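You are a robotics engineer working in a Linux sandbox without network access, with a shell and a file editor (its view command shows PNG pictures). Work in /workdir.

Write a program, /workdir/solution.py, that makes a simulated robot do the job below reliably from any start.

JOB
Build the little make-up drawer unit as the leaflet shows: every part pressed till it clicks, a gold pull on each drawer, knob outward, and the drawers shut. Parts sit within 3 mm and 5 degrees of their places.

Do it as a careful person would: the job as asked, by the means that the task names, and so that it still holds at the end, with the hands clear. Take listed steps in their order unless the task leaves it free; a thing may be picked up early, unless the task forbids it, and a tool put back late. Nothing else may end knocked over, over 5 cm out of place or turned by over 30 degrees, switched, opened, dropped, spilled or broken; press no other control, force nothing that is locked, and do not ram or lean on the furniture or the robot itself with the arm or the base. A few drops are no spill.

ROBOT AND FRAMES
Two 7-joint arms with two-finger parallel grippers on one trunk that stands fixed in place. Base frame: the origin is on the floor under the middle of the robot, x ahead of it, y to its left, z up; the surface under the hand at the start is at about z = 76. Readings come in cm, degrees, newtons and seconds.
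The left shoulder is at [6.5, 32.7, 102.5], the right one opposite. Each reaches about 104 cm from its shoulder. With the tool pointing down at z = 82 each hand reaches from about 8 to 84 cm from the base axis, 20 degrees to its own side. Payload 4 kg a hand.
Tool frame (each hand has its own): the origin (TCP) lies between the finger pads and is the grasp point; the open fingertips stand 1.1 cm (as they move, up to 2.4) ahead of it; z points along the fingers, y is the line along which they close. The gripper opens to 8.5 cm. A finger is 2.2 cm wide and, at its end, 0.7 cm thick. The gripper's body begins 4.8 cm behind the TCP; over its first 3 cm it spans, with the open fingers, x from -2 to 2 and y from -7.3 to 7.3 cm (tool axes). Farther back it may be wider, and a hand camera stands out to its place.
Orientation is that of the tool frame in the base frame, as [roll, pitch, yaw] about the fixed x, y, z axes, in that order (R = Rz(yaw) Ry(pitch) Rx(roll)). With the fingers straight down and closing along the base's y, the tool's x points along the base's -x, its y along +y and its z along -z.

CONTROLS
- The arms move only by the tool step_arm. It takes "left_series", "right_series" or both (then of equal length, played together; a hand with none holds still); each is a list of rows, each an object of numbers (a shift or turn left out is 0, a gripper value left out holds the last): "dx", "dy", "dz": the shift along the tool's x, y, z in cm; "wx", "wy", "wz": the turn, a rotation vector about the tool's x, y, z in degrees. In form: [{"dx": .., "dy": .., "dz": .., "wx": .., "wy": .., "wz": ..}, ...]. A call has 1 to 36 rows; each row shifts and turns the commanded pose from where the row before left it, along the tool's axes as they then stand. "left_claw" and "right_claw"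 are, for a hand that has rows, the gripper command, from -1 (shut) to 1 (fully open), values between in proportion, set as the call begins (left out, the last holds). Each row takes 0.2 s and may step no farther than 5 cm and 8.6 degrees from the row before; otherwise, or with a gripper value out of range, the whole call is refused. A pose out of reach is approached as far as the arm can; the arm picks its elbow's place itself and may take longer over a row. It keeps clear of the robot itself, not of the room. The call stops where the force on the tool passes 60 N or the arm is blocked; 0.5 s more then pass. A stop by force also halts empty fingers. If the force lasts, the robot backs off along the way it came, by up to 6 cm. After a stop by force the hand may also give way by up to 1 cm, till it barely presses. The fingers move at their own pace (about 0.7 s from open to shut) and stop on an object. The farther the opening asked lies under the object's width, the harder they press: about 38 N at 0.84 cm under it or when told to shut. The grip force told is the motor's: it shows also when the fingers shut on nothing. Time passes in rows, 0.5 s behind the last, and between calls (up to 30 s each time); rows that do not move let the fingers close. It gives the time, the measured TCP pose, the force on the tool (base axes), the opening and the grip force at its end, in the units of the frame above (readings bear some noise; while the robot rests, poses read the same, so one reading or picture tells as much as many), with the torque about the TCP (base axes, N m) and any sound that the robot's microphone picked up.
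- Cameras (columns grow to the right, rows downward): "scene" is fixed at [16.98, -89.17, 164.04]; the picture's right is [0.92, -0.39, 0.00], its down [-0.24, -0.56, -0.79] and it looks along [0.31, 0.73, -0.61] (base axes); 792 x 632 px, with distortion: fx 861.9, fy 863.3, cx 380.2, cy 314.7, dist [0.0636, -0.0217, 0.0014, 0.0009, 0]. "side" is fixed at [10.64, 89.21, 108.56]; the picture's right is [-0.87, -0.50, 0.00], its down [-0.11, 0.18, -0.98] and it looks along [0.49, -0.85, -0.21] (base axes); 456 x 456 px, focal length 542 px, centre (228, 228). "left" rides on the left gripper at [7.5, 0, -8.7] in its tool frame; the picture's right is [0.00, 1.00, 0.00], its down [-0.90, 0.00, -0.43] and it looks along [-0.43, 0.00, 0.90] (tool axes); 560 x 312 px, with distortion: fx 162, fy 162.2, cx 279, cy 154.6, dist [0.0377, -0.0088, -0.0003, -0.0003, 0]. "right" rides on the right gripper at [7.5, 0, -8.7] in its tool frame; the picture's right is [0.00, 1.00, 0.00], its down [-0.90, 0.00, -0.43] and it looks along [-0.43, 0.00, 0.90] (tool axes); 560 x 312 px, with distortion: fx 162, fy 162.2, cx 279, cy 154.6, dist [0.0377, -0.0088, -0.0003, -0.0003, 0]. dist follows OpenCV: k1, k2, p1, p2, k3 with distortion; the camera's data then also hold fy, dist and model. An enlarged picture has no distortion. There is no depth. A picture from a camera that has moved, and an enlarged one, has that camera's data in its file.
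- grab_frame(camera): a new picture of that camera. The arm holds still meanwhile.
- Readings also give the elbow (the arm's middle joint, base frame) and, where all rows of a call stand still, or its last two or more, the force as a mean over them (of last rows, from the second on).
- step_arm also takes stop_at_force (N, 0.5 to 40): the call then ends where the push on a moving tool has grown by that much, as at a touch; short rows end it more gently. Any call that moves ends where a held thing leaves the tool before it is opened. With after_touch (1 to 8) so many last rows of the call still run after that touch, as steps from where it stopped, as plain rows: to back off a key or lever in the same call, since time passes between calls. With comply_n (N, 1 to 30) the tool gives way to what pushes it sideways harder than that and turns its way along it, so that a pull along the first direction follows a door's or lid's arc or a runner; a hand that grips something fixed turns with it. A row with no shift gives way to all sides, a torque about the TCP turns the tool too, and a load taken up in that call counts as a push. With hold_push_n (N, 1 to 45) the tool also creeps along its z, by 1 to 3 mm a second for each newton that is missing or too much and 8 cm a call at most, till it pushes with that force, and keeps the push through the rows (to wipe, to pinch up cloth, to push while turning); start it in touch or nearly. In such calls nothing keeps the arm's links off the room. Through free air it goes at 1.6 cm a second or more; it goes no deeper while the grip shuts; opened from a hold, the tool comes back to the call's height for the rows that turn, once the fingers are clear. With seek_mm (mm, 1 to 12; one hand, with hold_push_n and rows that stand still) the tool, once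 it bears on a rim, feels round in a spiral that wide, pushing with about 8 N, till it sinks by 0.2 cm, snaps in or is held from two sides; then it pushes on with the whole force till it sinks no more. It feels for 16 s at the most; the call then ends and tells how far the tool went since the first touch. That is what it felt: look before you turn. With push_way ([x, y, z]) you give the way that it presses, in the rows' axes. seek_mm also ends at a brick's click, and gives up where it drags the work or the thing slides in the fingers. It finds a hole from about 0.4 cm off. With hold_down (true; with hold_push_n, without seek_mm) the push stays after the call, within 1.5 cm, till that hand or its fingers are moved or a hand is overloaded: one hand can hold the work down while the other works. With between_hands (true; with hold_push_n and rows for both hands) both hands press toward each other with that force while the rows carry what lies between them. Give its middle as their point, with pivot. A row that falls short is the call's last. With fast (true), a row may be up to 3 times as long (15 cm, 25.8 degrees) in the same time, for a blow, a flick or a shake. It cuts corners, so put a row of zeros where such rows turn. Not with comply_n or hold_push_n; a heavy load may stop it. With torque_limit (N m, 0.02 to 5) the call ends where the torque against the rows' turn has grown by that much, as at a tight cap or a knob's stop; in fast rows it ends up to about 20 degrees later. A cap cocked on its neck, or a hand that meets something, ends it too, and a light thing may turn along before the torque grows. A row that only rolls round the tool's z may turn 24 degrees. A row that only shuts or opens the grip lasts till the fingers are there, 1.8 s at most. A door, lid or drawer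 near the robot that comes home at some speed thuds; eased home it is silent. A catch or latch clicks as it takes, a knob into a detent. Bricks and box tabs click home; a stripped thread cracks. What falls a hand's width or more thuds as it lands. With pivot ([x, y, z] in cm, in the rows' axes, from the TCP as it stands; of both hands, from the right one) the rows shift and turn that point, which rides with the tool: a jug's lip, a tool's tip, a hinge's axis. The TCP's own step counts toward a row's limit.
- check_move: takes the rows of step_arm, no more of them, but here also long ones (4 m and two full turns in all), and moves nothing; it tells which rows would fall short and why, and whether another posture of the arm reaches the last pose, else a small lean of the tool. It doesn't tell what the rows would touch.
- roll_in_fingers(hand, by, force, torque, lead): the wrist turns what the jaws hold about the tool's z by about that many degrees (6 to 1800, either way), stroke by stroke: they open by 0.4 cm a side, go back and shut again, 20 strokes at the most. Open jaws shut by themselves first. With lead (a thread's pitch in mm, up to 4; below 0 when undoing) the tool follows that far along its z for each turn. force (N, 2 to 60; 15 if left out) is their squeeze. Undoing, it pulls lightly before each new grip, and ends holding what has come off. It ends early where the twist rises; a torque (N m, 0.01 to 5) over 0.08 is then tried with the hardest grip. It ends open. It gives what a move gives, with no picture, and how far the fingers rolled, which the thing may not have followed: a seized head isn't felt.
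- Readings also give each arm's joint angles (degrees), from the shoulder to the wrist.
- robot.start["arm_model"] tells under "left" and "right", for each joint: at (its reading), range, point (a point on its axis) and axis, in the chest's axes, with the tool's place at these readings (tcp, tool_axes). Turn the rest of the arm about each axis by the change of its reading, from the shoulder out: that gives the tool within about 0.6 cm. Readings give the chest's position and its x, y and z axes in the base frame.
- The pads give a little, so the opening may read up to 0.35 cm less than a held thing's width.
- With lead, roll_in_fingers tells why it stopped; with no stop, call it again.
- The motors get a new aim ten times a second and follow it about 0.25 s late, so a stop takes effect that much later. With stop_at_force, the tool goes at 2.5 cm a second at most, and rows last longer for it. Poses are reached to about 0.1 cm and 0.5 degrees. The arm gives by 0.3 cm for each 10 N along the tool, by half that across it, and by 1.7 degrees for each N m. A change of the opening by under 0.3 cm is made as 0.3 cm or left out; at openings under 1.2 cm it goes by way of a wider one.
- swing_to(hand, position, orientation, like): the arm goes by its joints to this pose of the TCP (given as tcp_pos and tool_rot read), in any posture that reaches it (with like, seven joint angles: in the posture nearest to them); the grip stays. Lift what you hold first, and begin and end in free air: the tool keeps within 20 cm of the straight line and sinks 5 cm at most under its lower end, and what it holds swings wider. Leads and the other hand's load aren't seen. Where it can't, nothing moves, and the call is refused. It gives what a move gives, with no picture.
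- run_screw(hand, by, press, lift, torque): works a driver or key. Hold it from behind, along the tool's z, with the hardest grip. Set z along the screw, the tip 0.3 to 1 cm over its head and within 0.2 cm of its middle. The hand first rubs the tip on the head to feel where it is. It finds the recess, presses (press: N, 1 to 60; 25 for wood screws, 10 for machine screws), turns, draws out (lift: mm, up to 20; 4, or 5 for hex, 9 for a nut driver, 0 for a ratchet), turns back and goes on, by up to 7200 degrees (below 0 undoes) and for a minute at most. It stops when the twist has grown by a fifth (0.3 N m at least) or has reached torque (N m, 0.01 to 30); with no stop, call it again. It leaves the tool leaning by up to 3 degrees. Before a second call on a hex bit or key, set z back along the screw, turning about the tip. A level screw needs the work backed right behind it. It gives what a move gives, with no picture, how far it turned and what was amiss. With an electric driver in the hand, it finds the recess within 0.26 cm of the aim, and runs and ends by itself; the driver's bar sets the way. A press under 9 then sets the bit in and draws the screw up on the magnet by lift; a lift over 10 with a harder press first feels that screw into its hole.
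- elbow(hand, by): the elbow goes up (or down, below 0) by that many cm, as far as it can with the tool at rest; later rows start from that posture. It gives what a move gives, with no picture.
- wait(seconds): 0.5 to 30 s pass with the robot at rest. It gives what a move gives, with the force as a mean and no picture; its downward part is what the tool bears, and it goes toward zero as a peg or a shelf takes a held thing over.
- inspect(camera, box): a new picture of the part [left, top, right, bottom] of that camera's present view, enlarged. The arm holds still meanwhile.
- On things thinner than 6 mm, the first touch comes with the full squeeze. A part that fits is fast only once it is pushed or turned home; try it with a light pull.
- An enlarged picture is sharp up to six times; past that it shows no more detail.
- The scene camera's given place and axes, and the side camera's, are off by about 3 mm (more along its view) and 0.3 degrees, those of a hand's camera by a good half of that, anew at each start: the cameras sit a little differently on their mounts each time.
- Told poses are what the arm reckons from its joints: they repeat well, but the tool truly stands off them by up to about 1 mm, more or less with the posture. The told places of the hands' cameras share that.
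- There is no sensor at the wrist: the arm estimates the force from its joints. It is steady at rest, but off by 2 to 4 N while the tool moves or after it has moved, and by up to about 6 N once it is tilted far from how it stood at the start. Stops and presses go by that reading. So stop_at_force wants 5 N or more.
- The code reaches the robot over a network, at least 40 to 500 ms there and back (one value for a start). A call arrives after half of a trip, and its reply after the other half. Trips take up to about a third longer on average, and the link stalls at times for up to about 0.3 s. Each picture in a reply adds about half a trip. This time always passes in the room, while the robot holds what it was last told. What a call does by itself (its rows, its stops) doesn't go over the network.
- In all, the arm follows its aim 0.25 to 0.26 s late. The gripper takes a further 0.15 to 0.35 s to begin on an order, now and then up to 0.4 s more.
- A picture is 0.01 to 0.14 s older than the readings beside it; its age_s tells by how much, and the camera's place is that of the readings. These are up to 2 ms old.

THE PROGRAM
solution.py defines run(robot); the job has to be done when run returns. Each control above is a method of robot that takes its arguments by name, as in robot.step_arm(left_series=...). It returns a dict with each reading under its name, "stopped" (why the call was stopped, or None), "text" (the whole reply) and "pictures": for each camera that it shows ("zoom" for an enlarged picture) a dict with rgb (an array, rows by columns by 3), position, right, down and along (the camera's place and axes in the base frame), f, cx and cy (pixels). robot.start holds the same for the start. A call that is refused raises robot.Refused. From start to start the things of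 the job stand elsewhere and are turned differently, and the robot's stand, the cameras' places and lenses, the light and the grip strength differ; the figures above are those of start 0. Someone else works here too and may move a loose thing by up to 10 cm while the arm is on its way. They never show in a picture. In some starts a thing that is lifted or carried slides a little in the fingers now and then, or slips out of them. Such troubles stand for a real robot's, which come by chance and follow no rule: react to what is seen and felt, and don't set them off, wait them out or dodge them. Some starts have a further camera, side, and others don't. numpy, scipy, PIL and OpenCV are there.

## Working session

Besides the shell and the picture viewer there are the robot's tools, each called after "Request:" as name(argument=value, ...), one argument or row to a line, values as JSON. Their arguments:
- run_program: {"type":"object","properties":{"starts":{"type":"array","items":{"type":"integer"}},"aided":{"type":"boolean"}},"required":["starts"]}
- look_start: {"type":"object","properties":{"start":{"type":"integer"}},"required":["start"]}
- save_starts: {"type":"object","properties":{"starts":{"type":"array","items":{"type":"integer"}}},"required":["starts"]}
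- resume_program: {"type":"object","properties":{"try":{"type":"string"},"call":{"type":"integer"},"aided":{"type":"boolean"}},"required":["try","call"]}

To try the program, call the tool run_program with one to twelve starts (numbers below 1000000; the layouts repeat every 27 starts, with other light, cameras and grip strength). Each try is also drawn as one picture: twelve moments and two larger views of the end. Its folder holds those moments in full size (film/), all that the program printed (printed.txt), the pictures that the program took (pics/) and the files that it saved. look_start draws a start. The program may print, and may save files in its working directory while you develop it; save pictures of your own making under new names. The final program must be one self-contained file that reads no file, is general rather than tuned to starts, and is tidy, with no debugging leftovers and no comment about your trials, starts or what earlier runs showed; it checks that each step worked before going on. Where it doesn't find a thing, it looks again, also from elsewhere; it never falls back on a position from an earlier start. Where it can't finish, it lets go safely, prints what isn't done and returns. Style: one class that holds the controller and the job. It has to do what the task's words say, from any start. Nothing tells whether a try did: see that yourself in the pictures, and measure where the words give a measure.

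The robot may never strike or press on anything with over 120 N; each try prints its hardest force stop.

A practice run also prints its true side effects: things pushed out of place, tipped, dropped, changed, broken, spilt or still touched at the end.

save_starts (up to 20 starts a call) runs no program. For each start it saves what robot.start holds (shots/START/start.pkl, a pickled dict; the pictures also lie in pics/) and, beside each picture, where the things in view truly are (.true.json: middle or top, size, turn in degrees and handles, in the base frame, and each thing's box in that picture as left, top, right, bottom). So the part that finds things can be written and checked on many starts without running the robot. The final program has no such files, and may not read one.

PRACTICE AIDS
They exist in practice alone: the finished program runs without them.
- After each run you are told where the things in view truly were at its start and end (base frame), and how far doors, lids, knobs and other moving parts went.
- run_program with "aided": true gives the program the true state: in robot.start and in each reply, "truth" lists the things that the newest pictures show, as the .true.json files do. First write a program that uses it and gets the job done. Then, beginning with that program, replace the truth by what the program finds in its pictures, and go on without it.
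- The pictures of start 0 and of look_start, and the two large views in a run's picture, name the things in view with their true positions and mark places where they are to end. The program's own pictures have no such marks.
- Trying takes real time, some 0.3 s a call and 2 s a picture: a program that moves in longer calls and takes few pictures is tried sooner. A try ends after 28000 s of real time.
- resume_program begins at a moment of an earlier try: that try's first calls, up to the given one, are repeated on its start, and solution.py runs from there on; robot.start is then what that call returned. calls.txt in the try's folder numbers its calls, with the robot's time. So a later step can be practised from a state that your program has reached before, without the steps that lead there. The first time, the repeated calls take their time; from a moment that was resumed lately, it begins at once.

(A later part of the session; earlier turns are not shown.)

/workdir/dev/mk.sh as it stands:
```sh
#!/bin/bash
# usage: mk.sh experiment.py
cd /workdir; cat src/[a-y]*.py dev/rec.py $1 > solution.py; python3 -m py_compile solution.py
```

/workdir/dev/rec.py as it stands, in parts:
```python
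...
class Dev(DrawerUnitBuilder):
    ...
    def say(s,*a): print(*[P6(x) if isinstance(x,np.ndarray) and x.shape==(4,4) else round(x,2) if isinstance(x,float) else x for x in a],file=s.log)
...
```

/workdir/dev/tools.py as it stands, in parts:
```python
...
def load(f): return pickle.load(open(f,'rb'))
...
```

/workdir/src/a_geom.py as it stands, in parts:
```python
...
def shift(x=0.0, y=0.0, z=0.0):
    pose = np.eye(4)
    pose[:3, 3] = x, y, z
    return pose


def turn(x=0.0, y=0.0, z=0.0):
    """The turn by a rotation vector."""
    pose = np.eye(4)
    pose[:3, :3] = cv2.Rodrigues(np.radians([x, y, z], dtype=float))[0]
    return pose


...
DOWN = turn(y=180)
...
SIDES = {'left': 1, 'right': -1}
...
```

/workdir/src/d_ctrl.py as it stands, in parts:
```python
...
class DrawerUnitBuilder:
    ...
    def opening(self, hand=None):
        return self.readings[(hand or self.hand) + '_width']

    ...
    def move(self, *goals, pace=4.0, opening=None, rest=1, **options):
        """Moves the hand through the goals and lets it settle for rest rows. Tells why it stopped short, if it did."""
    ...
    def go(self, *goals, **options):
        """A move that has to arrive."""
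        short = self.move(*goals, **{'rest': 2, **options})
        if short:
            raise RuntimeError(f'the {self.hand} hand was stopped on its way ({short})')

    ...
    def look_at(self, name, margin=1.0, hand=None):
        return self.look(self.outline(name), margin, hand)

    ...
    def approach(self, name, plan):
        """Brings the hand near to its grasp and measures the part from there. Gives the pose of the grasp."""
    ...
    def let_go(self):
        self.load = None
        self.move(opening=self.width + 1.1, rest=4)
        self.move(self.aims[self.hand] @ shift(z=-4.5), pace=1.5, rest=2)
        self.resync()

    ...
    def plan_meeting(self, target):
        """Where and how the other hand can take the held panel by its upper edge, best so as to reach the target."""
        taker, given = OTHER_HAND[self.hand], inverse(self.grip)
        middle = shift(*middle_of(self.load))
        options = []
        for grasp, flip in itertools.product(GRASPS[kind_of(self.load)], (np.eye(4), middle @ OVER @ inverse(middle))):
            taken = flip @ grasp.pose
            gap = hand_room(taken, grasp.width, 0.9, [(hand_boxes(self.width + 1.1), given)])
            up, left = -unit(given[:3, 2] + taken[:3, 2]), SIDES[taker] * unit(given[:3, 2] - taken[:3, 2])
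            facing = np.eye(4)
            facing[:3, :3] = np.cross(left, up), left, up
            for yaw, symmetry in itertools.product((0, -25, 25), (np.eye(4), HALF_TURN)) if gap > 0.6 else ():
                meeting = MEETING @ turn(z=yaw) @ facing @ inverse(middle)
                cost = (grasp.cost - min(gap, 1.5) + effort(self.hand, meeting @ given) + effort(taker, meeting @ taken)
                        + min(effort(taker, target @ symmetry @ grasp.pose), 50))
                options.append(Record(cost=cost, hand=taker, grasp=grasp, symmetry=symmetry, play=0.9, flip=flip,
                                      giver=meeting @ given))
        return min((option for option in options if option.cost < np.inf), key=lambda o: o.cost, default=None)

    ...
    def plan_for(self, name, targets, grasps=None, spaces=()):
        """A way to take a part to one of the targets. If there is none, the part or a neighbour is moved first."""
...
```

Request:
run_program(
  starts=[27,28,29,31,32,34,36,37],
  aided=true,
)

```text
start 27: the program ran to its end; ended at 481 s after 233 calls; force stops 0; side effects: mini divider is still touched; picture: runs/020_start27/film.png
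truly, at the start (base frame, cm): pink drawer middle [55.1, 25.5, 78.4], turned -90.0 degrees; pink drawer middle [67.9, 25.5, 78.4], turned -90.0 degrees; pink drawer middle [64.8, 41.0, 78.4], turned 30.0 degrees; ribbed side panel middle [67.7, -22.4, 83.0], turned -90.0 degrees; ribbed side panel middle [67.7, -27.9, 83.0], turned -90.0 degrees; plain back panel middle [69.3, -11.5, 83.0], turned -90.0 degrees; cream top tray middle [56.1, -11.5, 79.5], turned -90.0 degrees; divider middle [55.3, -25.5, 78.6], turned -90.0 degrees; gold drawer pull middle [50.3, 40.0, 77.7], turned 37.0 degrees; gold drawer pull middle [58.6, 14.6, 77.7], turned -105.0 degrees; gold drawer pull middle [54.5, 39.0, 77.7], turned 76.0 degrees; drawer kit board middle [61.5, 8.0, 77.2], turned -90.0 degrees; cream plinth middle [67.6, 8.0, 77.7], turned -90.0 degrees
truly, at the end (base frame, cm): pink drawer middle [55.1, 25.5, 78.4], turned -90.0 degrees; pink drawer middle [67.9, 25.5, 78.4], turned -90.0 degrees; pink drawer middle [64.8, 41.0, 78.4], turned 30.0 degrees; ribbed side panel middle [66.8, 13.7, 83.6], turned -89.0 degrees; ribbed side panel middle [67.7, -27.9, 83.0], turned -90.0 degrees; plain back panel middle [69.4, -11.5, 83.0], turned -90.0 degrees; cream top tray middle [56.1, -11.5, 79.5], turned -90.0 degrees; divider middle [53.5, 2.5, 77.0], turned 148.0 degrees; gold drawer pull middle [50.3, 40.0, 77.7], turned 37.0 degrees; gold drawer pull middle [58.6, 14.6, 77.7], turned -105.0 degrees; gold drawer pull middle [54.5, 39.0, 77.7], turned 76.0 degrees; drawer kit board middle [61.5, 8.0, 77.2], turned -90.0 degrees; cream plinth middle [67.5, 8.0, 77.7], turned -89.0 degrees; drawer kit leaflet middle [84.3, 8.0, 89.3], turned -90.0 degrees

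start 28: the program ran to its end; ended at 467 s after 207 calls; force stops 0; side effects: none; picture: runs/020_start28/film.png
truly, at the start (base frame, cm): pink drawer middle [53.0, 8.9, 78.4], turned -3.0 degrees; pink drawer middle [67.9, 20.5, 78.4], turned -90.0 degrees; pink drawer middle [69.2, 39.3, 78.4], turned -89.0 degrees; ribbed side panel middle [67.7, -27.4, 83.0], turned -90.0 degrees; ribbed side panel middle [67.7, -32.9, 83.0], turned -90.0 degrees; plain back panel middle [69.3, -16.5, 83.0], turned -90.0 degrees; cream top tray middle [57.1, -15.7, 79.5], turned 74.0 degrees; divider middle [55.3, -30.5, 78.6], turned -90.0 degrees; gold drawer pull middle [58.2, 37.9, 77.7], turned 61.0 degrees; gold drawer pull middle [51.8, 34.5, 77.7], turned -136.0 degrees; gold drawer pull middle [48.2, 19.8, 77.4], turned -127.0 degrees; drawer kit board middle [61.5, 3.0, 77.2], turned -90.0 degrees
truly, at the end (base frame, cm): pink drawer middle [55.5, 8.7, 78.4], turned 0.0 degrees; pink drawer middle [67.9, 20.5, 78.4], turned -90.0 degrees; pink drawer middle [69.2, 39.3, 78.4], turned -89.0 degrees; ribbed side panel middle [64.3, -20.5, 79.7], turned -4.0 degrees; ribbed side panel middle [67.7, -32.9, 83.0], turned -90.0 degrees; plain back panel middle [69.8, -16.5, 83.0], turned -90.0 degrees; cream top tray middle [57.1, -15.7, 79.5], turned 74.0 degrees; divider middle [55.3, -30.5, 78.6], turned -90.0 degrees; gold drawer pull middle [58.2, 37.9, 77.7], turned 61.0 degrees; gold drawer pull middle [51.8, 34.5, 77.7], turned -136.0 degrees; gold drawer pull middle [48.2, 19.8, 77.4], turned -127.0 degrees; drawer kit board middle [61.5, 3.0, 77.2], turned -90.0 degrees; cream plinth middle [67.6, 3.0, 77.7], turned -90.0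 degrees; drawer kit leaflet middle [84.3, 3.0, 89.3], turned -90.0 degrees

start 29: the program ran to its end; ended at 475 s after 223 calls; force stops 0; side effects: mini side1 is still touched; picture: runs/020_start29/film.png
truly, at the start (base frame, cm): pink drawer middle [60.1, 10.5, 78.4], turned -90.0 degrees; pink drawer middle [72.9, 10.5, 78.4], turned -90.0 degrees; pink drawer middle [69.4, 28.0, 78.4], turned -118.0 degrees; ribbed side panel middle [72.7, -37.4, 83.0], turned -90.0 degrees; ribbed side panel middle [72.7, -42.9, 83.0], turned -90.0 degrees; plain back panel middle [74.3, -26.5, 83.0], turned -90.0 degrees; cream top tray middle [61.1, -26.5, 79.5], turned -90.0 degrees; divider middle [60.3, -40.5, 78.6], turned -90.0 degrees; gold drawer pull middle [55.2, 31.1, 77.7], turned 12.0 degrees; gold drawer pull middle [63.8, -2.2, 77.7], turned 68.0 degrees; gold drawer pull middle [57.3, -1.7, 77.7], turned 136.0 degrees; drawer kit board middle [66.5, -7.0, 77.2], turned -90.0 degrees; cream plinth middle [72.6, -7.0, 77.7], turned -90.0 degrees
truly, at the end (base frame, cm): pink drawer middle [60.1, 10.5, 78.4], turned -90.0 degrees; pink drawer middle [72.9, 10.5, 78.4], turned -90.0 degrees; pink drawer middle [69.4, 28.0, 78.4], turned -118.0 degrees; ribbed side panel middle [71.8, -1.2, 83.6], turned -89.0 degrees; ribbed side panel middle [58.3, -12.0, 79.7], turned -44.0 degrees; plain back panel middle [74.4, -26.5, 83.0], turned -90.0 degrees; cream top tray middle [61.1, -26.5, 79.5], turned -90.0 degrees; divider middle [60.3, -40.5, 78.6], turned -90.0 degrees; gold drawer pull middle [55.2, 31.1, 77.7], turned 12.0 degrees; gold drawer pull middle [63.8, -2.1, 77.7], turned 68.0 degrees; gold drawer pull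 middle [57.3, -1.7, 77.7], turned 136.0 degrees; drawer kit board middle [66.5, -7.0, 77.2], turned -90.0 degrees; cream plinth middle [72.5, -6.9, 77.7], turned -89.0 degrees; drawer kit leaflet middle [89.3, -7.0, 89.3], turned -90.0 degrees; eye pencil middle [101.9, -16.8, 83.5], turned -89.0 degrees

start 31: the program ran to its end; ended at 766 s after 348 calls; force stops 0; side effects: none; picture: runs/020_start31/film.png
truly, at the start (base frame, cm): pink drawer middle [48.9, 5.8, 78.4], turned -20.0 degrees; pink drawer middle [62.9, 15.5, 78.4], turned -90.0 degrees; pink drawer middle [61.1, 37.0, 78.4], turned -55.0 degrees; ribbed side panel middle [62.7, -32.4, 83.0], turned -90.0 degrees; ribbed side panel middle [62.7, -37.9, 83.0], turned -90.0 degrees; plain back panel middle [64.3, -21.5, 83.0], turned -90.0 degrees; cream top tray middle [48.6, -19.5, 79.5], turned -73.0 degrees; divider middle [50.3, -35.5, 78.6], turned -90.0 degrees; gold drawer pull middle [45.6, 34.5, 77.7], turned 28.0 degrees; gold drawer pull middle [47.5, 26.9, 77.7], turned -14.0 degrees; gold drawer pull middle [64.3, 25.4, 77.7], turned -88.0 degrees; drawer kit board middle [56.5, -2.0, 77.2], turned -90.0 degrees; cream plinth middle [62.6, -2.0, 77.7], turned -90.0 degrees; drawer kit leaflet middle [79.3, -2.0, 89.3], turned -90.0 degrees
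truly, at the end (base frame, cm): pink drawer middle [50.5, 6.9, 78.4], turned -90.0 degrees; pink drawer middle [50.5, -5.2, 78.4], turned 0.0 degrees; pink drawer middle [61.1, 37.0, 78.4], turned -55.0 degrees; ribbed side panel middle [61.8, 3.9, 83.6], turned -90.0 degrees; ribbed side panel middle [61.9, -7.6, 83.6], turned 91.0 degrees; plain back panel middle [64.7, -21.5, 83.0], turned -90.0 degrees; cream top tray middle [50.4, 19.0, 79.5], turned 0.0 degrees; divider middle [57.8, -22.4, 77.0], turned -170.0 degrees; gold drawer pull middle [45.6, 34.5, 77.7], turned 28.0 degrees; gold drawer pull middle [47.5, 26.9, 77.7], turned -14.0 degrees; gold drawer pull middle [64.3, 25.4, 77.7], turned -88.0 degrees; drawer kit board middle [56.5, -2.0, 77.2], turned -90.0 degrees; cream plinth middle [62.5, -1.9, 77.7], turned -90.0 degrees; drawer kit leaflet middle [79.3, -2.0, 89.3], turned -90.0 degrees

start 32: the program ran to its end; ended at 401 s after 193 calls; force stops 0; side effects: mini side0 is still touched; picture: runs/020_start32/film.png
truly, at the start (base frame, cm): pink drawer middle [56.6, 6.3, 78.4], turned 83.0 degrees; pink drawer middle [70.4, 13.9, 78.4], turned 11.0 degrees; pink drawer middle [69.8, 36.2, 78.4], turned 114.0 degrees; ribbed side panel middle [72.7, -32.4, 83.0], turned -90.0 degrees; ribbed side panel middle [72.7, -37.9, 83.0], turned -90.0 degrees; plain back panel middle [74.3, -21.5, 83.0], turned -90.0 degrees; cream top tray middle [60.9, -18.0, 79.5], turned 81.0 degrees; divider middle [60.3, -35.5, 78.6], turned -90.0 degrees; gold drawer pull middle [55.0, 30.1, 77.7], turned 104.0 degrees; gold drawer pull middle [61.2, 15.7, 77.7], turned -15.0 degrees; gold drawer pull middle [52.7, 37.1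, 77.2], turned 103.0 degrees; drawer kit board middle [66.5, -2.0, 77.2], turned -90.0 degrees; cream plinth middle [72.6, -2.0, 77.7], turned -90.0 degrees
truly, at the end (base frame, cm): pink drawer middle [56.6, 6.3, 78.4], turned 83.0 degrees; pink drawer middle [70.4, 13.9, 78.4], turned 11.0 degrees; pink drawer middle [69.8, 36.2, 78.4], turned 114.0 degrees; ribbed side panel middle [65.5, -0.3, 80.9], turned -180.0 degrees; ribbed side panel middle [72.7, -37.9, 83.0], turned -90.0 degrees; plain back panel middle [74.4, -21.5, 83.0], turned -90.0 degrees; cream top tray middle [60.9, -18.0, 79.5], turned 81.0 degrees; divider middle [60.3, -35.5, 78.6], turned -90.0 degrees; gold drawer pull middle [55.0, 30.1, 77.7], turned 104.0 degrees; gold drawer pull middle [61.3, 15.7, 77.7], turned -15.0 degrees; gold drawer pull middle [52.7, 37.1, 77.2], turned 102.0 degrees; drawer kit board middle [66.5, -2.0, 77.2], turned -90.0 degrees; cream plinth middle [72.6, -2.0, 77.7], turned -90.0 degrees; drawer kit leaflet middle [89.3, -2.0, 89.3], turned -90.0 degrees; eye pencil middle [101.9, -11.8, 83.5], turned -89.0 degrees; slim lipstick cap middle [103.6, -4.3, 82.8], turned 170.0 degrees

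start 34: the program ran to its end; ended at 434 s after 195 calls; force stops 0; side effects: mini side0 is still touched; picture: runs/020_start34/film.png
truly, at the start (base frame, cm): pink drawer middle [47.8, 14.0, 78.4], turned -5.0 degrees; pink drawer middle [62.9, 15.5, 78.4], turned -90.0 degrees; pink drawer middle [62.6, 34.8, 78.4], turned 63.0 degrees; ribbed side panel middle [62.7, -32.4, 83.0], turned -90.0 degrees; ribbed side panel middle [62.7, -37.9, 83.0], turned -90.0 degrees; plain back panel middle [64.3, -21.5, 83.0], turned -90.0 degrees; cream top tray middle [54.4, -21.1, 79.5], turned 167.0 degrees; divider middle [50.3, -35.5, 78.6], turned -90.0 degrees; gold drawer pull middle [44.6, 37.4, 77.7], turned 28.0 degrees; gold drawer pull middle [45.8, 29.6, 77.7], turned -28.0 degrees; gold drawer pull middle [49.6, 25.0, 77.7], turned 16.0 degrees; drawer kit board middle [56.5, -2.0, 77.2], turned -90.0 degrees; cream plinth middle [62.6, -2.0, 77.7], turned -90.0 degrees; drawer kit leaflet middle [79.3, -2.0, 89.3], turned -90.0 degrees
truly, at the end (base frame, cm): pink drawer middle [47.8, 14.0, 78.4], turned -5.0 degrees; pink drawer middle [62.9, 15.5, 78.4], turned -90.0 degrees; pink drawer middle [62.6, 34.8, 78.4], turned 63.0 degrees; ribbed side panel middle [56.4, -6.0, 81.2], turned -180.0 degrees; ribbed side panel middle [62.7, -37.9, 83.0], turned -90.0 degrees; plain back panel middle [64.4, -21.5, 83.0], turned -90.0 degrees; cream top tray middle [54.4, -21.1, 79.5], turned 167.0 degrees; divider middle [50.3, -35.5, 78.6], turned -90.0 degrees; gold drawer pull middle [44.6, 37.4, 77.7], turned 28.0 degrees; gold drawer pull middle [45.8, 29.6, 77.7], turned -28.0 degrees; gold drawer pull middle [49.6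, 25.0, 77.7], turned 16.0 degrees; drawer kit board middle [56.5, -2.0, 77.2], turned -90.0 degrees; cream plinth middle [62.7, -2.0, 77.7], turned -90.0 degrees; drawer kit leaflet middle [79.3, -2.0, 89.3], turned -90.0 degrees; eye pencil middle [91.9, -11.8, 83.5], turned -89.0 degrees; lip crayon middle [94.4, -11.7, 82.7], turned -91.0 degrees

start 36: the program ran to its end; ended at 389 s after 180 calls; force stops 0; side effects: none; picture: runs/020_start36/film.png
truly, at the start (base frame, cm): pink drawer middle [56.8, 17.6, 78.4], turned -96.0 degrees; pink drawer middle [72.9, 10.5, 78.4], turned -90.0 degrees; pink drawer middle [75.0, 26.6, 78.4], turned -123.0 degrees; ribbed side panel middle [72.7, -37.4, 83.0], turned -90.0 degrees; ribbed side panel middle [72.7, -42.9, 83.0], turned -90.0 degrees; plain back panel middle [74.3, -26.5, 83.0], turned -90.0 degrees; cream top tray middle [59.7, -27.8, 79.5], turned 18.0 degrees; divider middle [60.3, -40.5, 78.6], turned -90.0 degrees; gold drawer pull middle [59.6, 32.1, 77.7], turned 88.0 degrees; gold drawer pull middle [54.2, 27.0, 77.7], turned 153.0 degrees; gold drawer pull middle [55.4, -0.2, 77.7], turned -32.0 degrees; drawer kit board middle [66.5, -7.0, 77.2], turned -90.0 degrees; cream plinth middle [72.6, -7.0, 77.7], turned -90.0 degrees
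truly, at the end (base frame, cm): pink drawer middle [56.8, 17.6, 78.4], turned -96.0 degrees; pink drawer middle [72.9, 10.5, 78.4], turned -90.0 degrees; pink drawer middle [75.0, 26.6, 78.4], turned -123.0 degrees; ribbed side panel middle [71.8, -0.9, 83.6], turned 91.0 degrees; ribbed side panel middle [72.7, -42.9, 83.0], turned -90.0 degrees; plain back panel middle [74.4, -26.5, 83.0], turned -90.0 degrees; cream top tray middle [59.7, -27.8, 79.5], turned 17.0 degrees; divider middle [59.7, -27.8, 80.0], turned -163.0 degrees; gold drawer pull middle [59.6, 32.1, 77.7], turned 88.0 degrees; gold drawer pull middle [54.2, 27.1, 77.7], turned 153.0 degrees; gold drawer pull middle [55.4, -0.2, 77.7], turned -32.0 degrees; drawer kit board middle [66.5, -7.0, 77.2], turned -90.0 degrees; cream plinth middle [72.5, -6.6, 77.7], turned -89.0 degrees; drawer kit leaflet middle [89.3, -7.0, 89.3], turned -90.0 degrees

start 37: the program ran to its end; ended at 444 s after 224 calls; force stops 0; side effects: mini side1 is still touched; picture: runs/020_start37/film.png
truly, at the start (base frame, cm): pink drawer middle [53.4, 18.9, 78.4], turned -169.0 degrees; pink drawer middle [67.9, 15.5, 78.4], turned -90.0 degrees; pink drawer middle [69.8, 37.0, 78.4], turned -16.0 degrees; ribbed side panel middle [67.7, -32.4, 83.0], turned -90.0 degrees; ribbed side panel middle [67.7, -37.9, 83.0], turned -90.0 degrees; plain back panel middle [69.3, -21.5, 83.0], turned -90.0 degrees; cream top tray middle [56.1, -21.5, 79.5], turned -90.0 degrees; divider middle [55.3, -35.5, 78.6], turned -90.0 degrees; gold drawer pull middle [51.6, 34.4, 77.7], turned -7.0 degrees; gold drawer pull middle [60.1, 30.0, 77.7], turned -21.0 degrees; gold drawer pull middle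 [57.1, 5.4, 77.7], turned 137.0 degrees; drawer kit board middle [61.5, -2.0, 77.2], turned -90.0 degrees; cream plinth middle [67.6, -2.0, 77.7], turned -90.0 degrees; drawer kit leaflet middle [84.3, -2.0, 89.3], turned -90.0 degrees
truly, at the end (base frame, cm): pink drawer middle [53.4, 18.9, 78.4], turned -169.0 degrees; pink drawer middle [67.9, 15.5, 78.4], turned -90.0 degrees; pink drawer middle [69.8, 37.0, 78.4], turned -16.0 degrees; ribbed side panel middle [66.8, 3.9, 83.6], turned -90.0 degrees; ribbed side panel middle [57.9, -33.2, 83.2], turned -91.0 degrees; plain back panel middle [69.4, -21.5, 83.0], turned -90.0 degrees; cream top tray middle [56.1, -21.5, 79.5], turned -90.0 degrees; divider middle [55.4, -35.5, 78.6], turned -90.0 degrees; gold drawer pull middle [51.6, 34.4, 77.7], turned -7.0 degrees; gold drawer pull middle [60.1, 30.0, 77.7], turned -21.0 degrees; gold drawer pull middle [57.1, 5.5, 77.7], turned 137.0 degrees; drawer kit board middle [61.5, -2.0, 77.2], turned -90.0 degrees; cream plinth middle [67.4, -1.8, 77.7], turned -89.0 degrees; drawer kit leaflet middle [84.3, -2.0, 89.3], turned -90.0 degrees; eye pencil middle [96.9, -11.8, 83.5], turned -89.0 degrees
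```

```bash
cd /workdir && for s in 27 28 29 31 32 34 36 37; do echo "== $s"; sed -n '/^DROP/,$p' runs/020_start$s/log.txt | grep -E '^(DROP|SETBACK|lost|examined|PLAN|pressed|MOUNTED|RESULT|Trace)' | sed -E 's/ +/ /g; s/^(examined [a-z]+ ?[0-9]?) \[[^]]*\]/\1/' | cut -c1-105 | head -32; done
```

```text
== 27
DROP side 1 [ 58.69 -22.54 82.59 -0.69 -0.18 -0.2 ]
SETBACK induced slip
examined side 1 [ 56.63 -22.33 76.86 0.06 -0.22 0.33] 0.68576205
PLAN side 1 right 1.44 0.9 [ -2.19 -0. 12.4 -173.87 0. -46.59]
pressed [-3.1 -1. 14.5] True
MOUNTED side 1 [-0.2 0.12 0.17 0.17 -0.44 0.35]
RESULT side 1 None
PLAN divider right 2.16 0.55 [ -2.36 -0. 4.39 -178.46 0. -23.49]
DROP divider [53.23 -5.28 89.68 -0.1 -0.02 0.87]
SETBACK induced slip
examined divider [ 53.16 0.81 77.03 3.73 126.58 125.82] 0.8021263
PLAN divider left 2.0 0.9 [ -3. 2.44 1.7 -0. 127.28 -127.28]
SETBACK the fingers missed the divider
examined divider [53.33 4.17 76.99 89.05 -1.55 -2.4 ] 0.79640716
PLAN divider left 2.0 0.9 [-3. 2.44 1.7 90. -0. 0. ]
SETBACK the fingers missed the divider
examined divider [ 53.26 0.86 76.95 -90.18 1.89 -1.63] 0.8203593
PLAN divider left 2.0 0.9 [ -3. -2.44 1.7 -90. -0. 0. ]
SETBACK the fingers missed the divider
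examined divider [ 53.28 0.77 76.97 -90.34 2. -1.39] 0.79640716
PLAN divider left 2.0 0.9 [ -3. -2.44 1.7 -90. -0. 0. ]
SETBACK the fingers missed the divider
examined divider [ 53.36 0.98 77.01 -90.62 2.64 -1.94] 0.78443116
PLAN divider left 2.0 0.9 [ -3. -2.44 1.7 -90. -0. 0. ]
SETBACK the fingers missed the divider
RESULT divider the fingers missed the divider
== 28
DROP side 1 [ 62. -25.4 82.59 -0.69 0.1 -0.4 ]
SETBACK induced slip
examined side 1 [ 65.61 -26.29 78.66 -82.57 8.53 30.15] 0.5988888
PLAN drawer 3 right 0.0 0.9 [ 0. 5.25 3.38 -180. 0. 0. ]
SETBACK the side cannot be taken
examined drawer 3 [55.53 8.85 76.75 -0.17 -0.37 89.94] 0.7685586
PLAN drawer 3 left 0.0 0.9 [ -0. 5.25 3.38 0. 180. 0. ]
SETBACK the side cannot be taken
examined drawer 3 [55.43 8.79 76.72 -0.38 -0.06 90.2 ] 0.80835533
PLAN drawer 3 left 0.0 0.9 [ -0. 5.25 3.38 0. 180. 0. ]
SETBACK the side cannot be taken
examined drawer 3 [55.46 8.75 76.78 -0.5 0.29 90.13] 0.7620086
PLAN drawer 3 left 0.0 0.9 [ -0. 5.25 3.38 0. 180. 0. ]
SETBACK the side cannot be taken
examined drawer 3 [55.41 8.7 76.74 -0.26 -0.22 90.03] 0.81680846
PLAN drawer 3 left 0.0 0.9 [ -0. 5.25 3.38 0. 180. 0. ]
SETBACK the side cannot be taken
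RESULT side 1 the side cannot be taken
== 29
DROP side 2 [ 58.16 -20.22 83.43 -0.38 -0.16 0.59]
SETBACK induced slip
examined side 2 [ 58.01 -18.2 77.38 -90.15 0.61 -1.27] 0.92313945
PLAN side 2 right 2.5 0.9 [ 0. -2.81 6.12 -90. -0. 0. ]
SETBACK the side cannot be handed over
examined side 2 [ 58.33 -6.01 77.34 -1.15 -126.13 127.56] 0.8928474
PLAN side 2 right 2.5 0.9 [ -0. -2.81 6.12 0. 127.28 127.28]
SETBACK the side cannot be handed over
examined side 2 [ 58.11 -18.23 77.38 0.43 126.78 126.63] 0.91844606
PLAN side 2 right 2.5 0.9 [ -0. 2.81 6.12 -0. 127.28 -127.28]
SETBACK the side cannot be handed over
examined side 2 [ 58.2 -18.21 77.43 0.57 127.08 126.7 ] 0.853151
PLAN side 2 right 2.5 0.9 [ -0. 2.81 6.12 -0. 127.28 -127.28]
SETBACK the side cannot be handed over
examined side 2 [ 58.2 -18.35 77.42 -90.18 0.3 -0.39] 0.84772474
PLAN side 2 right 2.5 0.9 [ 0. -2.81 6.12 -90. -0. 0. ]
SETBACK the side cannot be handed over
RESULT side 2 the side cannot be handed over
== 31
DROP side 2 [57.09 -9.36 84.53 -0.2 0.04 0.1 ]
SETBACK induced slip
examined side 2 [43.82 -6.26 81.25 1.96 90.13 -2.4 ] 0.68396175
PLAN side 2 left 0.0 0.9 [ -4.89 -0. 6.1 -127.28 0. -127.28]
PLAN side 2 right -0.47 0.9 [ -0.36 -0. 12.54 -178.46 0. -23.49]
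pressed [-2.7 -1.8 13.7] True
MOUNTED side 2 [-0.01 0.01 0.11 0.13 -0.04 0.01]
RESULT side 2 None
PLAN divider right 1.32 0.55 [ 0. -0. 4.18 -180. 0. 0. ]
DROP divider [ 54.6 -19.48 87.76 -0.3 -0.05 0.2 ]
SETBACK induced slip
examined divider [ 56.03 -22.76 76.87 63.26 77.65 76.54] 0.9432803
PLAN tray right 0.01 0.9 [ 0. 6.8 3.94 -180. 0. 0. ]
PLAN drawer 3 right 0.0 0.9 [ 0. 5.25 3.38 -180. 0. 0. ]
SETBACK the divider cannot be taken
examined drawer 3 [50.4 5.4 76.62 -0.38 0.56 90.33] 0.79379714
PLAN drawer 3 left 0.0 0.9 [ -0. 5.25 3.38 0. 180. 0. ]
PLAN drawer 1 left 1.34 0.9 [ -0.36 5.25 3.39 0. 165. 0. ]
SETBACK the divider cannot be taken
examined drawer 1 [50.31 -5.17 76.68 -0.27 0.55 90.23] 0.8346228
PLAN drawer 1 left 0.0 0.9 [ -0. 5.25 3.38 0. 180. 0. ]
PLAN drawer 3 left 0.0 0.9 [ 4.55 -0. 3.38 -127.28 127.28 0. ]
SETBACK the divider cannot be taken
examined drawer 3 [50.38 6.9 76.68 -0.47 1.08 -0.01] 0.8654152
PLAN drawer 1 left 0.0 0.9 [ -0. 5.25 3.38 0. 180. 0. ]
PLAN drawer 3 left 0.0 0.9 [ 4.55 -0. 3.38 -127.28 127.28 0. ]
SETBACK the divider cannot be taken
examined drawer 3 [50.38 6.91 76.69 -0.39 0.89 0.05] 0.8452438
PLAN drawer 1 left 0.0 0.9 [ -0. 5.25 3.38 0. 180. 0. ]
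PLAN drawer 3 left 0.0 0.9 [ 4.55 -0. 3.38 -127.28 127.28 0. ]
SETBACK the divider cannot be taken
RESULT divider the divider cannot be taken
== 32
DROP side 1 [67.06 -9.71 82.36 -0.09 0.03 0.05]
SETBACK induced slip
examined side 1 [ 66.4 5.85 78.76 90.16 -17.49 5.54] 0.8136388
PLAN side 1 left 2.13 0.9 [ 0. 2.81 6.12 90. -0. 0. ]
SETBACK the side cannot be handed over
examined side 1 [ 64.77 -6.22 78.33 -5.94 114.28 116.99] 0.82627165
PLAN side 1 left 2.13 0.9 [ -0. 2.81 6.12 -0. 127.28 -127.28]
SETBACK the side cannot be handed over
examined side 1 [ 64.66 -6.26 78.31 -5.21 113.83 116.64] 0.83772796
PLAN side 1 left 2.13 0.9 [ -0. 2.81 6.12 -0. 127.28 -127.28]
SETBACK the side cannot be handed over
examined side 1 [ 66.59 5.67 78.82 26.3 125. -122.62] 0.7656622
PLAN side 1 left 2.12 0.9 [ -0. -2.81 6.12 0. 127.28 127.28]
SETBACK the side cannot be handed over
examined side 1 [ 64.48 -6.38 78.3 -3.99 113.6 116.51] 0.8294099
PLAN side 1 left 2.12 0.9 [ -0. 2.81 6.12 -0. 127.28 -127.28]
SETBACK the side cannot be handed over
RESULT side 1 the side cannot be handed over
== 34
DROP side 1 [ 57.18 -12.26 84.26 -0.1 -0.1 -0.03]
SETBACK induced slip
examined side 1 [ 56.82 -0.03 78.92 88.62 -16.1 16.36] 0.729436
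PLAN side 1 left 2.26 0.9 [ -0. 2.81 6.12 -0. 127.28 -127.28]
SETBACK the side cannot be handed over
examined side 1 [ 56.83 0.01 78.88 21.06 116.81 -117.06] 0.73737824
PLAN side 1 left 2.23 0.9 [ -0. -2.81 6.12 0. 127.28 127.28]
SETBACK the side cannot be handed over
examined side 1 [ 56.66 -12.12 78.83 -19.3 116.09 116.5 ] 0.7262058
PLAN side 1 left 2.23 0.9 [ -0. 2.81 6.12 -0. 127.28 -127.28]
SETBACK the side cannot be handed over
examined side 1 [ 56.68 -12.09 78.87 -19.2 116.23 116.47] 0.72018665
PLAN side 1 left 2.23 0.9 [ -0. 2.81 6.12 -0. 127.28 -127.28]
SETBACK the side cannot be handed over
examined side 1 [ 56.63 -12.1 78.85 -89.02 -14.92 -15.68] 0.7333671
PLAN side 1 left 2.23 0.9 [ -0. -2.81 6.12 0. 127.28 127.28]
SETBACK the side cannot be handed over
RESULT side 1 the side cannot be handed over
== 36
DROP side 1 [ 67.16 -33.41 84.23 -0.87 -0.02 -0.13]
SETBACK induced slip
examined side 1 [ 56.79 -17.19 76.84 44.62 7.21 16.67] 0.79587376
PLAN side 1 right 1.36 0.9 [ -1.86 -0. 12.54 -178.46 0. -23.49]
pressed [-1.6 -0.6 14.3] True
MOUNTED side 1 [-0.21 0.3 0.2 0.39 -0.09 0.15]
RESULT side 1 None
PLAN divider right 1.46 0.55 [ -0.36 -0. 4.39 -178.46 0. -23.49]
DROP divider [ 67.52 -13.72 91.88 0.19 0.14 0.75]
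SETBACK induced slip
examined divider [ 65.41 -9.16 78.2 8.66 104.8 110.14] 0.90066224
PLAN divider left 2.39 0.9 [ 3. 2.44 1.7 -0. 127.28 -127.28]
PLAN divider right 0.13 0.9 [ -2.36 0. 4.39 0. 165. 0. ]
pressed [-4.8 -0.4 20. ] True
MOUNTED divider [ 0.16 -0.07 0.22 -0.32 -0.24 -0.25]
RESULT divider None
== 37
DROP side 2 [ 60.28 -37.76 83.38 -0.58 -0.15 0.04]
SETBACK induced slip
examined side 2 [ 57.79 -27.75 82.29 103.67 -0.55 0.58] 0.788555
PLAN side 2 right 2.11 0.9 [ 0. 2.81 6.12 90. -0. 0. ]
SETBACK the side cannot be handed over
examined side 2 [ 57.92 -39.66 79.34 -0.54 110.47 141.5 ] 0.88611495
PLAN side 2 right 2.12 0.9 [ -0. 2.81 6.12 -0. 127.28 -127.28]
SETBACK the side cannot be handed over
examined side 2 [ 57.93 -39.69 79.34 -76.01 -0.34 -0.48] 0.79848444
PLAN side 2 right 2.12 0.9 [ 0. -2.81 6.12 -90. -0. 0. ]
SETBACK the side cannot be handed over
examined side 2 [ 57.98 -39.5 79.39 -0.75 110.39 141.94] 0.8415549
PLAN side 2 right 2.12 0.9 [ -0. 2.81 6.12 -0. 127.28 -127.28]
SETBACK the side cannot be handed over
examined side 2 [ 57.83 -39.18 79.38 0.45 109.68 141.64] 0.869544
PLAN side 2 right 2.13 0.9 [ -0. 2.81 6.12 -0. 127.28 -127.28]
SETBACK the side cannot be handed over
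RESULT side 2 the side cannot be handed over
```

```bash
cd /workdir && grep -n -B9 -m2 'fingers missed' runs/020_start27/log.txt | cut -c1-230; sed -n '/^examined divider/,/^MOUNTED/p' runs/020_start36/log.txt | cut -c1-200 | head -40; grep TRUE runs/020_start{31,36}/log.txt
```

```text
185-  #142 l t=276.2 n=8  p=[47.41, 8.42, 98.97] r=[180.0, -15.0, 0.0] F=[0.9, -2.2, 1.8] w=0.0 q=[2, 26, -49, 96, 35, 60, -63]  
186-  #143 view 53 l divider
187-examined divider [ 53.24   0.69  76.79   3.98 125.63 125.72] [ 53.16   0.81  77.03   3.73 126.58 125.82] 0.8021263
188-PLAN divider left 2.0 0.9 [  -3.      2.44    1.7    -0.    127.28 -127.28]
189-  #144 l t=279.5 n=9 {'left_claw': 0.22352941176470598} p=[56.46, 2.48, 83.92] r=[179.6, 0.5, -2.7] F=[-0.2, 0.5, 2.4] w=5.2 q=[11, 56, -43, 69, 37, 68, -52]  
190-  #145 view 54 l divider
191-measure divider 1 [ 0.17 -0.19 -0.11 -0.02 -0.2  -0.98] 0.8427535
192-  #146 l t=282.7 n=8 {'stop_at_force': 12} p=[56.11, 2.31, 78.94] r=[179.9, -0.2, -2.7] F=[-0.6, -1.0, 3.4] w=5.25 q=[12, 60, -42, 73, 40, 62, -55]  
193-  #147 l t=285.3 n=5 {'left_claw': -1.0} p=[56.38, 2.47, 79.52] r=[179.7, -0.6, -2.6] F=[-1.6, 3.6, 13.6] w=0.0 q=[12, 59, -42, 73, 40, 62, -55]  
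194:SETBACK the fingers missed the divider
--
212-  #164 l t=325.9 n=8  p=[47.29, 8.35, 98.89] r=[-179.9, -14.9, 0.0] F=[0.8, -0.8, 1.2] w=0.0 q=[14, 21, -31, 97, 25, 56, -55]  
213-  #165 view 60 l divider
214-examined divider [53.35  4.04 76.76 86.66 -1.79 -2.05] [53.33  4.17 76.99 89.05 -1.55 -2.4 ] 0.79640716
215-PLAN divider left 2.0 0.9 [-3.    2.44  1.7  90.   -0.    0.  ]
216-  #166 l t=329.5 n=9 {'left_claw': 0.22352941176470598} p=[50.31, 2.72, 83.97] r=[179.1, 0.3, -2.4] F=[0.2, -0.7, 1.6] w=5.15 q=[17, 46, -31, 83, 25, 57, -51]  
217-  #167 view 61 l divider
218-measure divider 1 [-0.04 -0.13  0.09  0.04 -0.09  0.13] 1.0
219-  #168 l t=332.7 n=8 {'stop_at_force': 12} p=[50.21, 2.53, 78.98] r=[179.2, 0.2, -2.4] F=[1.3, -0.8, 3.3] w=5.2 q=[18, 50, -28, 86, 27, 50, -52]  
220-  #169 l t=335.3 n=5 {'left_claw': -1.0} p=[50.43, 2.83, 79.53] r=[179.4, 0.1, -2.4] F=[1.0, 5.2, 13.9] w=0.0 q=[18, 50, -28, 85, 27, 51, -52]  
221:SETBACK the fingers missed the divider
examined divider [ 65.46  -9.09  78.24   6.34 103.15 110.96] [ 65.41  -9.16  78.2    8.66 104.8  110.14] 0.90066224
PLAN divider left 2.39 0.9 [   3.      2.44    1.7    -0.    127.28 -127.28]
  #144 l t=322.3 n=8 {'left_claw': 0.22352941176470598} p=[61.52, -6.32, 84.41] r=[-174.0, -14.1, -25.1] F=[-1.1, 1.0, -1.3] w=5.25 q=[23, 58, -40, 63, 50, 62, -42]  
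  #145 view 54 l divider
measure divider 1 [-0.03 -0.06  0.02  0.01 -0.03  0.52] 1.0
  #146 l t=326.1 n=8 {'stop_at_force': 12} p=[62.89, -6.39, 79.55] r=[-174.0, -13.7, -25.1] F=[0.6, -0.5, 0.4] w=5.25 q=[23, 63, -37, 62, 51, 59, -42]  
  #147 l t=328.5 n=5 {'left_claw': -1.0} p=[62.89, -6.42, 79.61] r=[-174.1, -13.8, -25.2] F=[-1.6, -1.4, 2.9] w=3.39 q=[23, 63, -38, 62, 51, 59, -42]  
  #148 l t=330.4 n=5  p=[62.89, -6.29, 82.15] r=[-174.1, -13.7, -25.1] F=[-0.7, 0.4, -0.8] w=3.39 q=[23, 61, -38, 61, 50, 61, -40]  
  #149 l t=335.3 n=20  p=[44.95, 2.0, 107.0] r=[135.9, -10.8, -10.9] F=[-1.3, 1.2, -1.9] w=3.39 q=[-35, 45, -87, 99, 15, 46, -29]  
  #150 view 55 l divider
measure divider 1 [ 0.02 -0.05 -0.02  0.09 -0.12 -0.45] 0.9583333
  #151 r t=339.9 n=16  p=[49.51, -10.78, 116.78] r=[-134.9, 0.3, -0.2] F=[-2.2, 0.4, -0.6] w=0.0 q=[-13, 18, -19, 80, -40, 81, 1]  
PLAN divider right 0.13 0.9 [ -2.36   0.     4.39   0.   165.     0.  ]
  #152 r t=342.3 n=6 {'right_claw': -0.5058823529411764} p=[49.52, -5.47, 111.44] r=[-134.9, 0.3, -0.2] F=[0.0, 0.9, 0.5] w=2.09 q=[-7, 21, -20, 87, -40, 69, 2]  
  #153 view 56 r divider
measure divider 1 [ 0.08 -0.08  0.01 -0.03  0.02  0.44] 0.88
  #154 r t=345.8 n=7 {'stop_at_force': 12} p=[49.4, -2.22, 108.37] r=[-135.1, -0.2, 0.2] F=[-1.6, 0.1, 0.3] w=2.09 q=[-5, 23, -23, 90, -40, 61, 2]  
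  #155 r t=348.0 n=5 {'right_claw': -1.0} p=[49.39, -2.19, 108.42] r=[-135.1, -0.1, 0.1] F=[-1.4, 1.5, 1.4] w=0.32 q=[-5, 23, -23, 90, -40, 61, 1]  
  #156 l t=350.1 n=4 {'left_claw': 0.05882352941176472} p=[44.96, 1.97, 106.94] r=[136.1, -10.8, -10.9] F=[0.7, 0.5, -2.6] w=4.47 q=[-35, 45, -87, 99, 15, 46, -29]  
  #157 l t=351.9 n=5  p=[45.0, 5.2, 110.16] r=[136.1, -10.8, -10.9] F=[0.0, 0.0, -2.1] w=4.47 q=[-41, 44, -92, 96, 13, 53, -27]  
  #158 l t=357.1 n=18 {'left_claw': -1.0} p=[42.45, 31.07, 105.73] r=[173.1, 18.7, 68.7] F=[-0.8, 1.4, -0.3] w=0.0 q=[-63, 23, -69, 95, 2, 75, -75]  
  #159 r t=363.1 n=25  p=[59.06, -25.49, 87.2] r=[179.7, 14.7, 107.6] F=[-1.0, 0.4, -0.6] w=0.29 q=[6, 41, -18, 84, 31, 60, 71]  
  #160 view 57 r divider
  #161 view 58 r divider
measure tray 2 [-0.11  0.02  0.01  0.13  0.21  0.01] 0.87977636
  #162 view 59 l divider
measure tray 1 [-0.14 -0.1   0.05  0.03  0.06  0.05] 0.7304947
  #163 view 60 l divider
measure divider 2 [ 0.04 -0.    0.08  0.01  0.52 -0.04] 0.8200153
  #164 r t=366.6 n=4  p=[59.27, -26.21, 85.66] r=[179.6, 15.4, 107.6] F=[-1.5, 0.7, -0.2] w=0.29 q=[6, 42, -17, 86, 32, 58, 70]  
  #165 view 61 r divider
  #166 view 62 r divider
measure tray 2 [-0.02  0.01  0.01  0.05  0.02 -0.02] 0.84149027
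  #167 view 63 l divider
measure tray 1 [-0.11 -0.09  0.05  0.03  0.07  0.05] 0.76526254
  #168 view 64 l divider
measure divider 2 [ 0.06 -0.02 -0.02 -0.07 -0.14 -0.12] 0.76757157
  #169 r t=370.1 n=3  p=[59.2, -25.7, 85.47] r=[179.7, 18.9, 107.5] F=[-1.2, 0.7, -0.9] w=0.29 q=[10, 43, -15, 86, 35, 58, 67]  
creep [-0.    0.18  0.14  0.31  0.16 -0.15]
  #170 r t=371.3 n=2  p=[59.01, -25.77, 85.26] r=[-179.9, 19.2, 107.6] F=[0.1, 0.8, -1.0] w=0.29 q=[10, 43, -15, 86, 35, 59, 66]  
runs/020_start31/log.txt:TRUE [('ribbed', [61.9, 3.9, 83.6], 0), ('ribbed', [62.7, -37.9, 83.0], 1), ('divide', [50.3, -35.5, 78.6], 0)]
runs/020_start31/log.txt:TRUE [('ribbed', [61.8, 3.9, 83.6], 0), ('ribbed', [61.9, -7.6, 83.6], 0), ('divide', [50.3, -35.5, 78.6], 0)]
runs/020_start31/log.txt:TRUE [('ribbed', [61.8, 3.9, 83.6], 0), ('ribbed', [61.9, -7.6, 83.6], 0), ('divide', [57.8, -22.4, 77.0], 90)]
runs/020_start36/log.txt:TRUE [('ribbed', [71.8, -0.9, 83.6], 180), ('ribbed', [72.7, -42.9, 83.0], 1), ('divide', [60.3, -40.5, 78.6], 0)]
runs/020_start36/log.txt:TRUE [('ribbed', [71.8, -0.9, 83.6], 180), ('ribbed', [72.7, -42.9, 83.0], 1), ('divide', [59.7, -27.8, 80.0], 180)]
```

View /workdir/runs/020_start28/film.png

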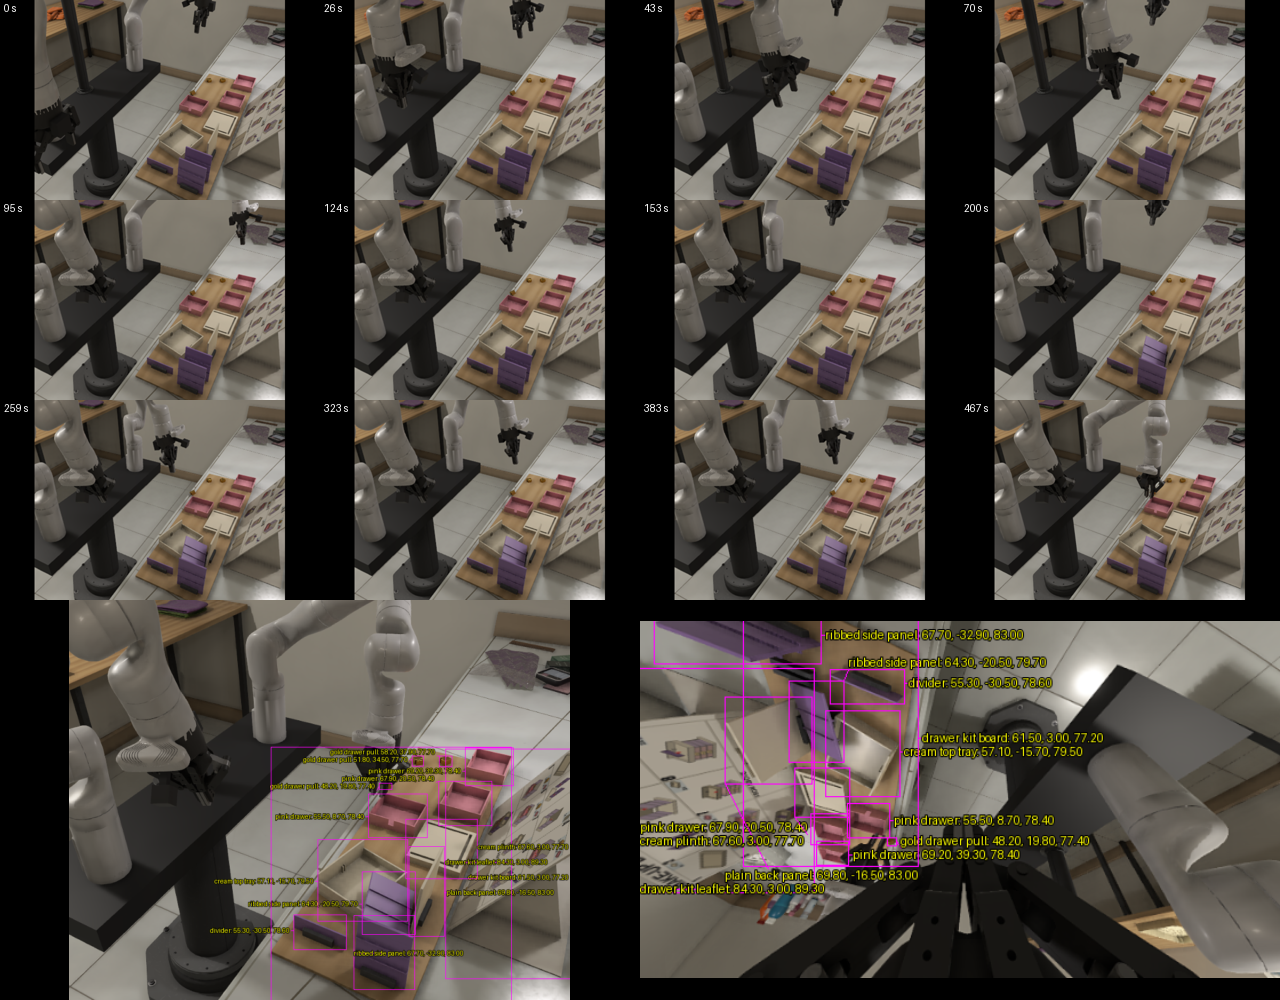

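```bash
cd /workdir && sed -i 's/if gap > 0.6 else ()/if gap > 0.25 else ()/' src/d_ctrl.py && cat > dev/e9.py <<'E'
def restore(b,f):
    v=_pk.load(open(f,'rb')); b.poses=dict(v['poses']); b.hand=v['worker']; board=b.poses['board']
    b.parks={hand: board @ shift(-24, 38 * side, 29) @ turn(x=-20 * side) @ turn(z=70 * side - 180) @ DOWN for hand, side in SIDES.items()}
    b.mounts={l.split()[1]:np.array(l.split('[')[1].split(']')[0].split(),float) for l in open(f.rsplit('/',1)[0]+'/log.txt') if l.startswith('cal ')}
    b.lenses=_pk.load(open('/workdir/shots/0/start.pkl','rb'))['pictures']
def main(b):
    restore(b,'/workdir/runs/020_start27/v054.pkl')
    for sink,op in [(0.5,3.25),(0.5,3.0),(0.3,3.25),(1.2,3.0),(1.2,0),(0.8,3.25),(0.3,0)]:
        b.say('TRY',sink,op)
        plan=b.plan_for('divider',[b.poses['divider']@shift(z=500)])
        tool=b.approach('divider',plan)
        b.go(tool@shift(z=-3),tool@shift(z=sink),pace=1.0)
        b.move(opening=op,rest=5); b.move(shift(z=1.5)@tool,pace=.5,rest=2); b.move(opening=0,rest=5); b.look_at('divider')
        b.say('RES',sink,op,b.opening(),[(t['centre'],t['tilt']) for t in b.readings['truth'] if 'divider' in t['name']])
        b.move(tool,pace=.5); b.let_go()
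class Dev2(Dev):
    def __init__(s,robot):
        robot.start['pictures']=_pk.load(open('/workdir/shots/0/start.pkl','rb'))['pictures']; super(Dev2,s).__init__(robot)
Dev=Dev2
E
bash dev/mk.sh dev/e9.py; sed -n 143,147p runs/020_start27/calls.txt | cut -c1-150
```

```text
143 276.3 s inspect
144 279.5 s step_arm
145 279.6 s inspect
146 282.7 s step_arm
147 285.3 s step_arm
```

Request:
resume_program(
  try="020_start27",
  call=144,
  aided=true,
)

```text
start 27: the program ran to its end; ended at 388 s after 70 calls; force stops 0; side effects: none; picture: runs/021_start27/film.png
truly, at the start (base frame, cm): pink drawer middle [55.1, 25.5, 78.4], turned -90.0 degrees; pink drawer middle [67.9, 25.5, 78.4], turned -90.0 degrees; pink drawer middle [64.8, 41.0, 78.4], turned 30.0 degrees; ribbed side panel middle [67.7, -22.4, 83.0], turned -90.0 degrees; ribbed side panel middle [67.7, -27.9, 83.0], turned -90.0 degrees; plain back panel middle [69.3, -11.5, 83.0], turned -90.0 degrees; cream top tray middle [56.1, -11.5, 79.5], turned -90.0 degrees; divider middle [55.3, -25.5, 78.6], turned -90.0 degrees; gold drawer pull middle [50.3, 40.0, 77.7], turned 37.0 degrees; gold drawer pull middle [58.6, 14.6, 77.7], turned -105.0 degrees; gold drawer pull middle [54.5, 39.0, 77.7], turned 76.0 degrees; drawer kit board middle [61.5, 8.0, 77.2], turned -90.0 degrees; cream plinth middle [67.6, 8.0, 77.7], turned -90.0 degrees
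truly, at the end (base frame, cm): pink drawer middle [55.1, 25.5, 78.4], turned -90.0 degrees; pink drawer middle [67.9, 25.5, 78.4], turned -90.0 degrees; pink drawer middle [64.8, 41.0, 78.4], turned 30.0 degrees; ribbed side panel middle [66.8, 13.7, 83.6], turned -89.0 degrees; ribbed side panel middle [67.7, -27.9, 83.0], turned -90.0 degrees; plain back panel middle [69.4, -11.5, 83.0], turned -90.0 degrees; cream top tray middle [56.1, -11.5, 79.5], turned -90.0 degrees; divider middle [53.4, 2.8, 77.0], turned -173.0 degrees; gold drawer pull middle [50.3, 40.0, 77.7], turned 37.0 degrees; gold drawer pull middle [58.6, 14.6, 77.7], turned -105.0 degrees; gold drawer pull middle [54.5, 39.0, 77.7], turned 76.0 degrees; drawer kit board middle [61.5, 8.0, 77.2], turned -90.0 degrees; cream plinth middle [67.5, 8.0, 77.7], turned -89.0 degrees; drawer kit leaflet middle [84.3, 8.0, 89.3], turned -90.0 degrees; eye pencil middle [96.9, -1.8, 83.5], turned -89.0 degrees; slim lipstick cap middle [98.6, 5.7, 82.8], turned 170.0 degrees
```

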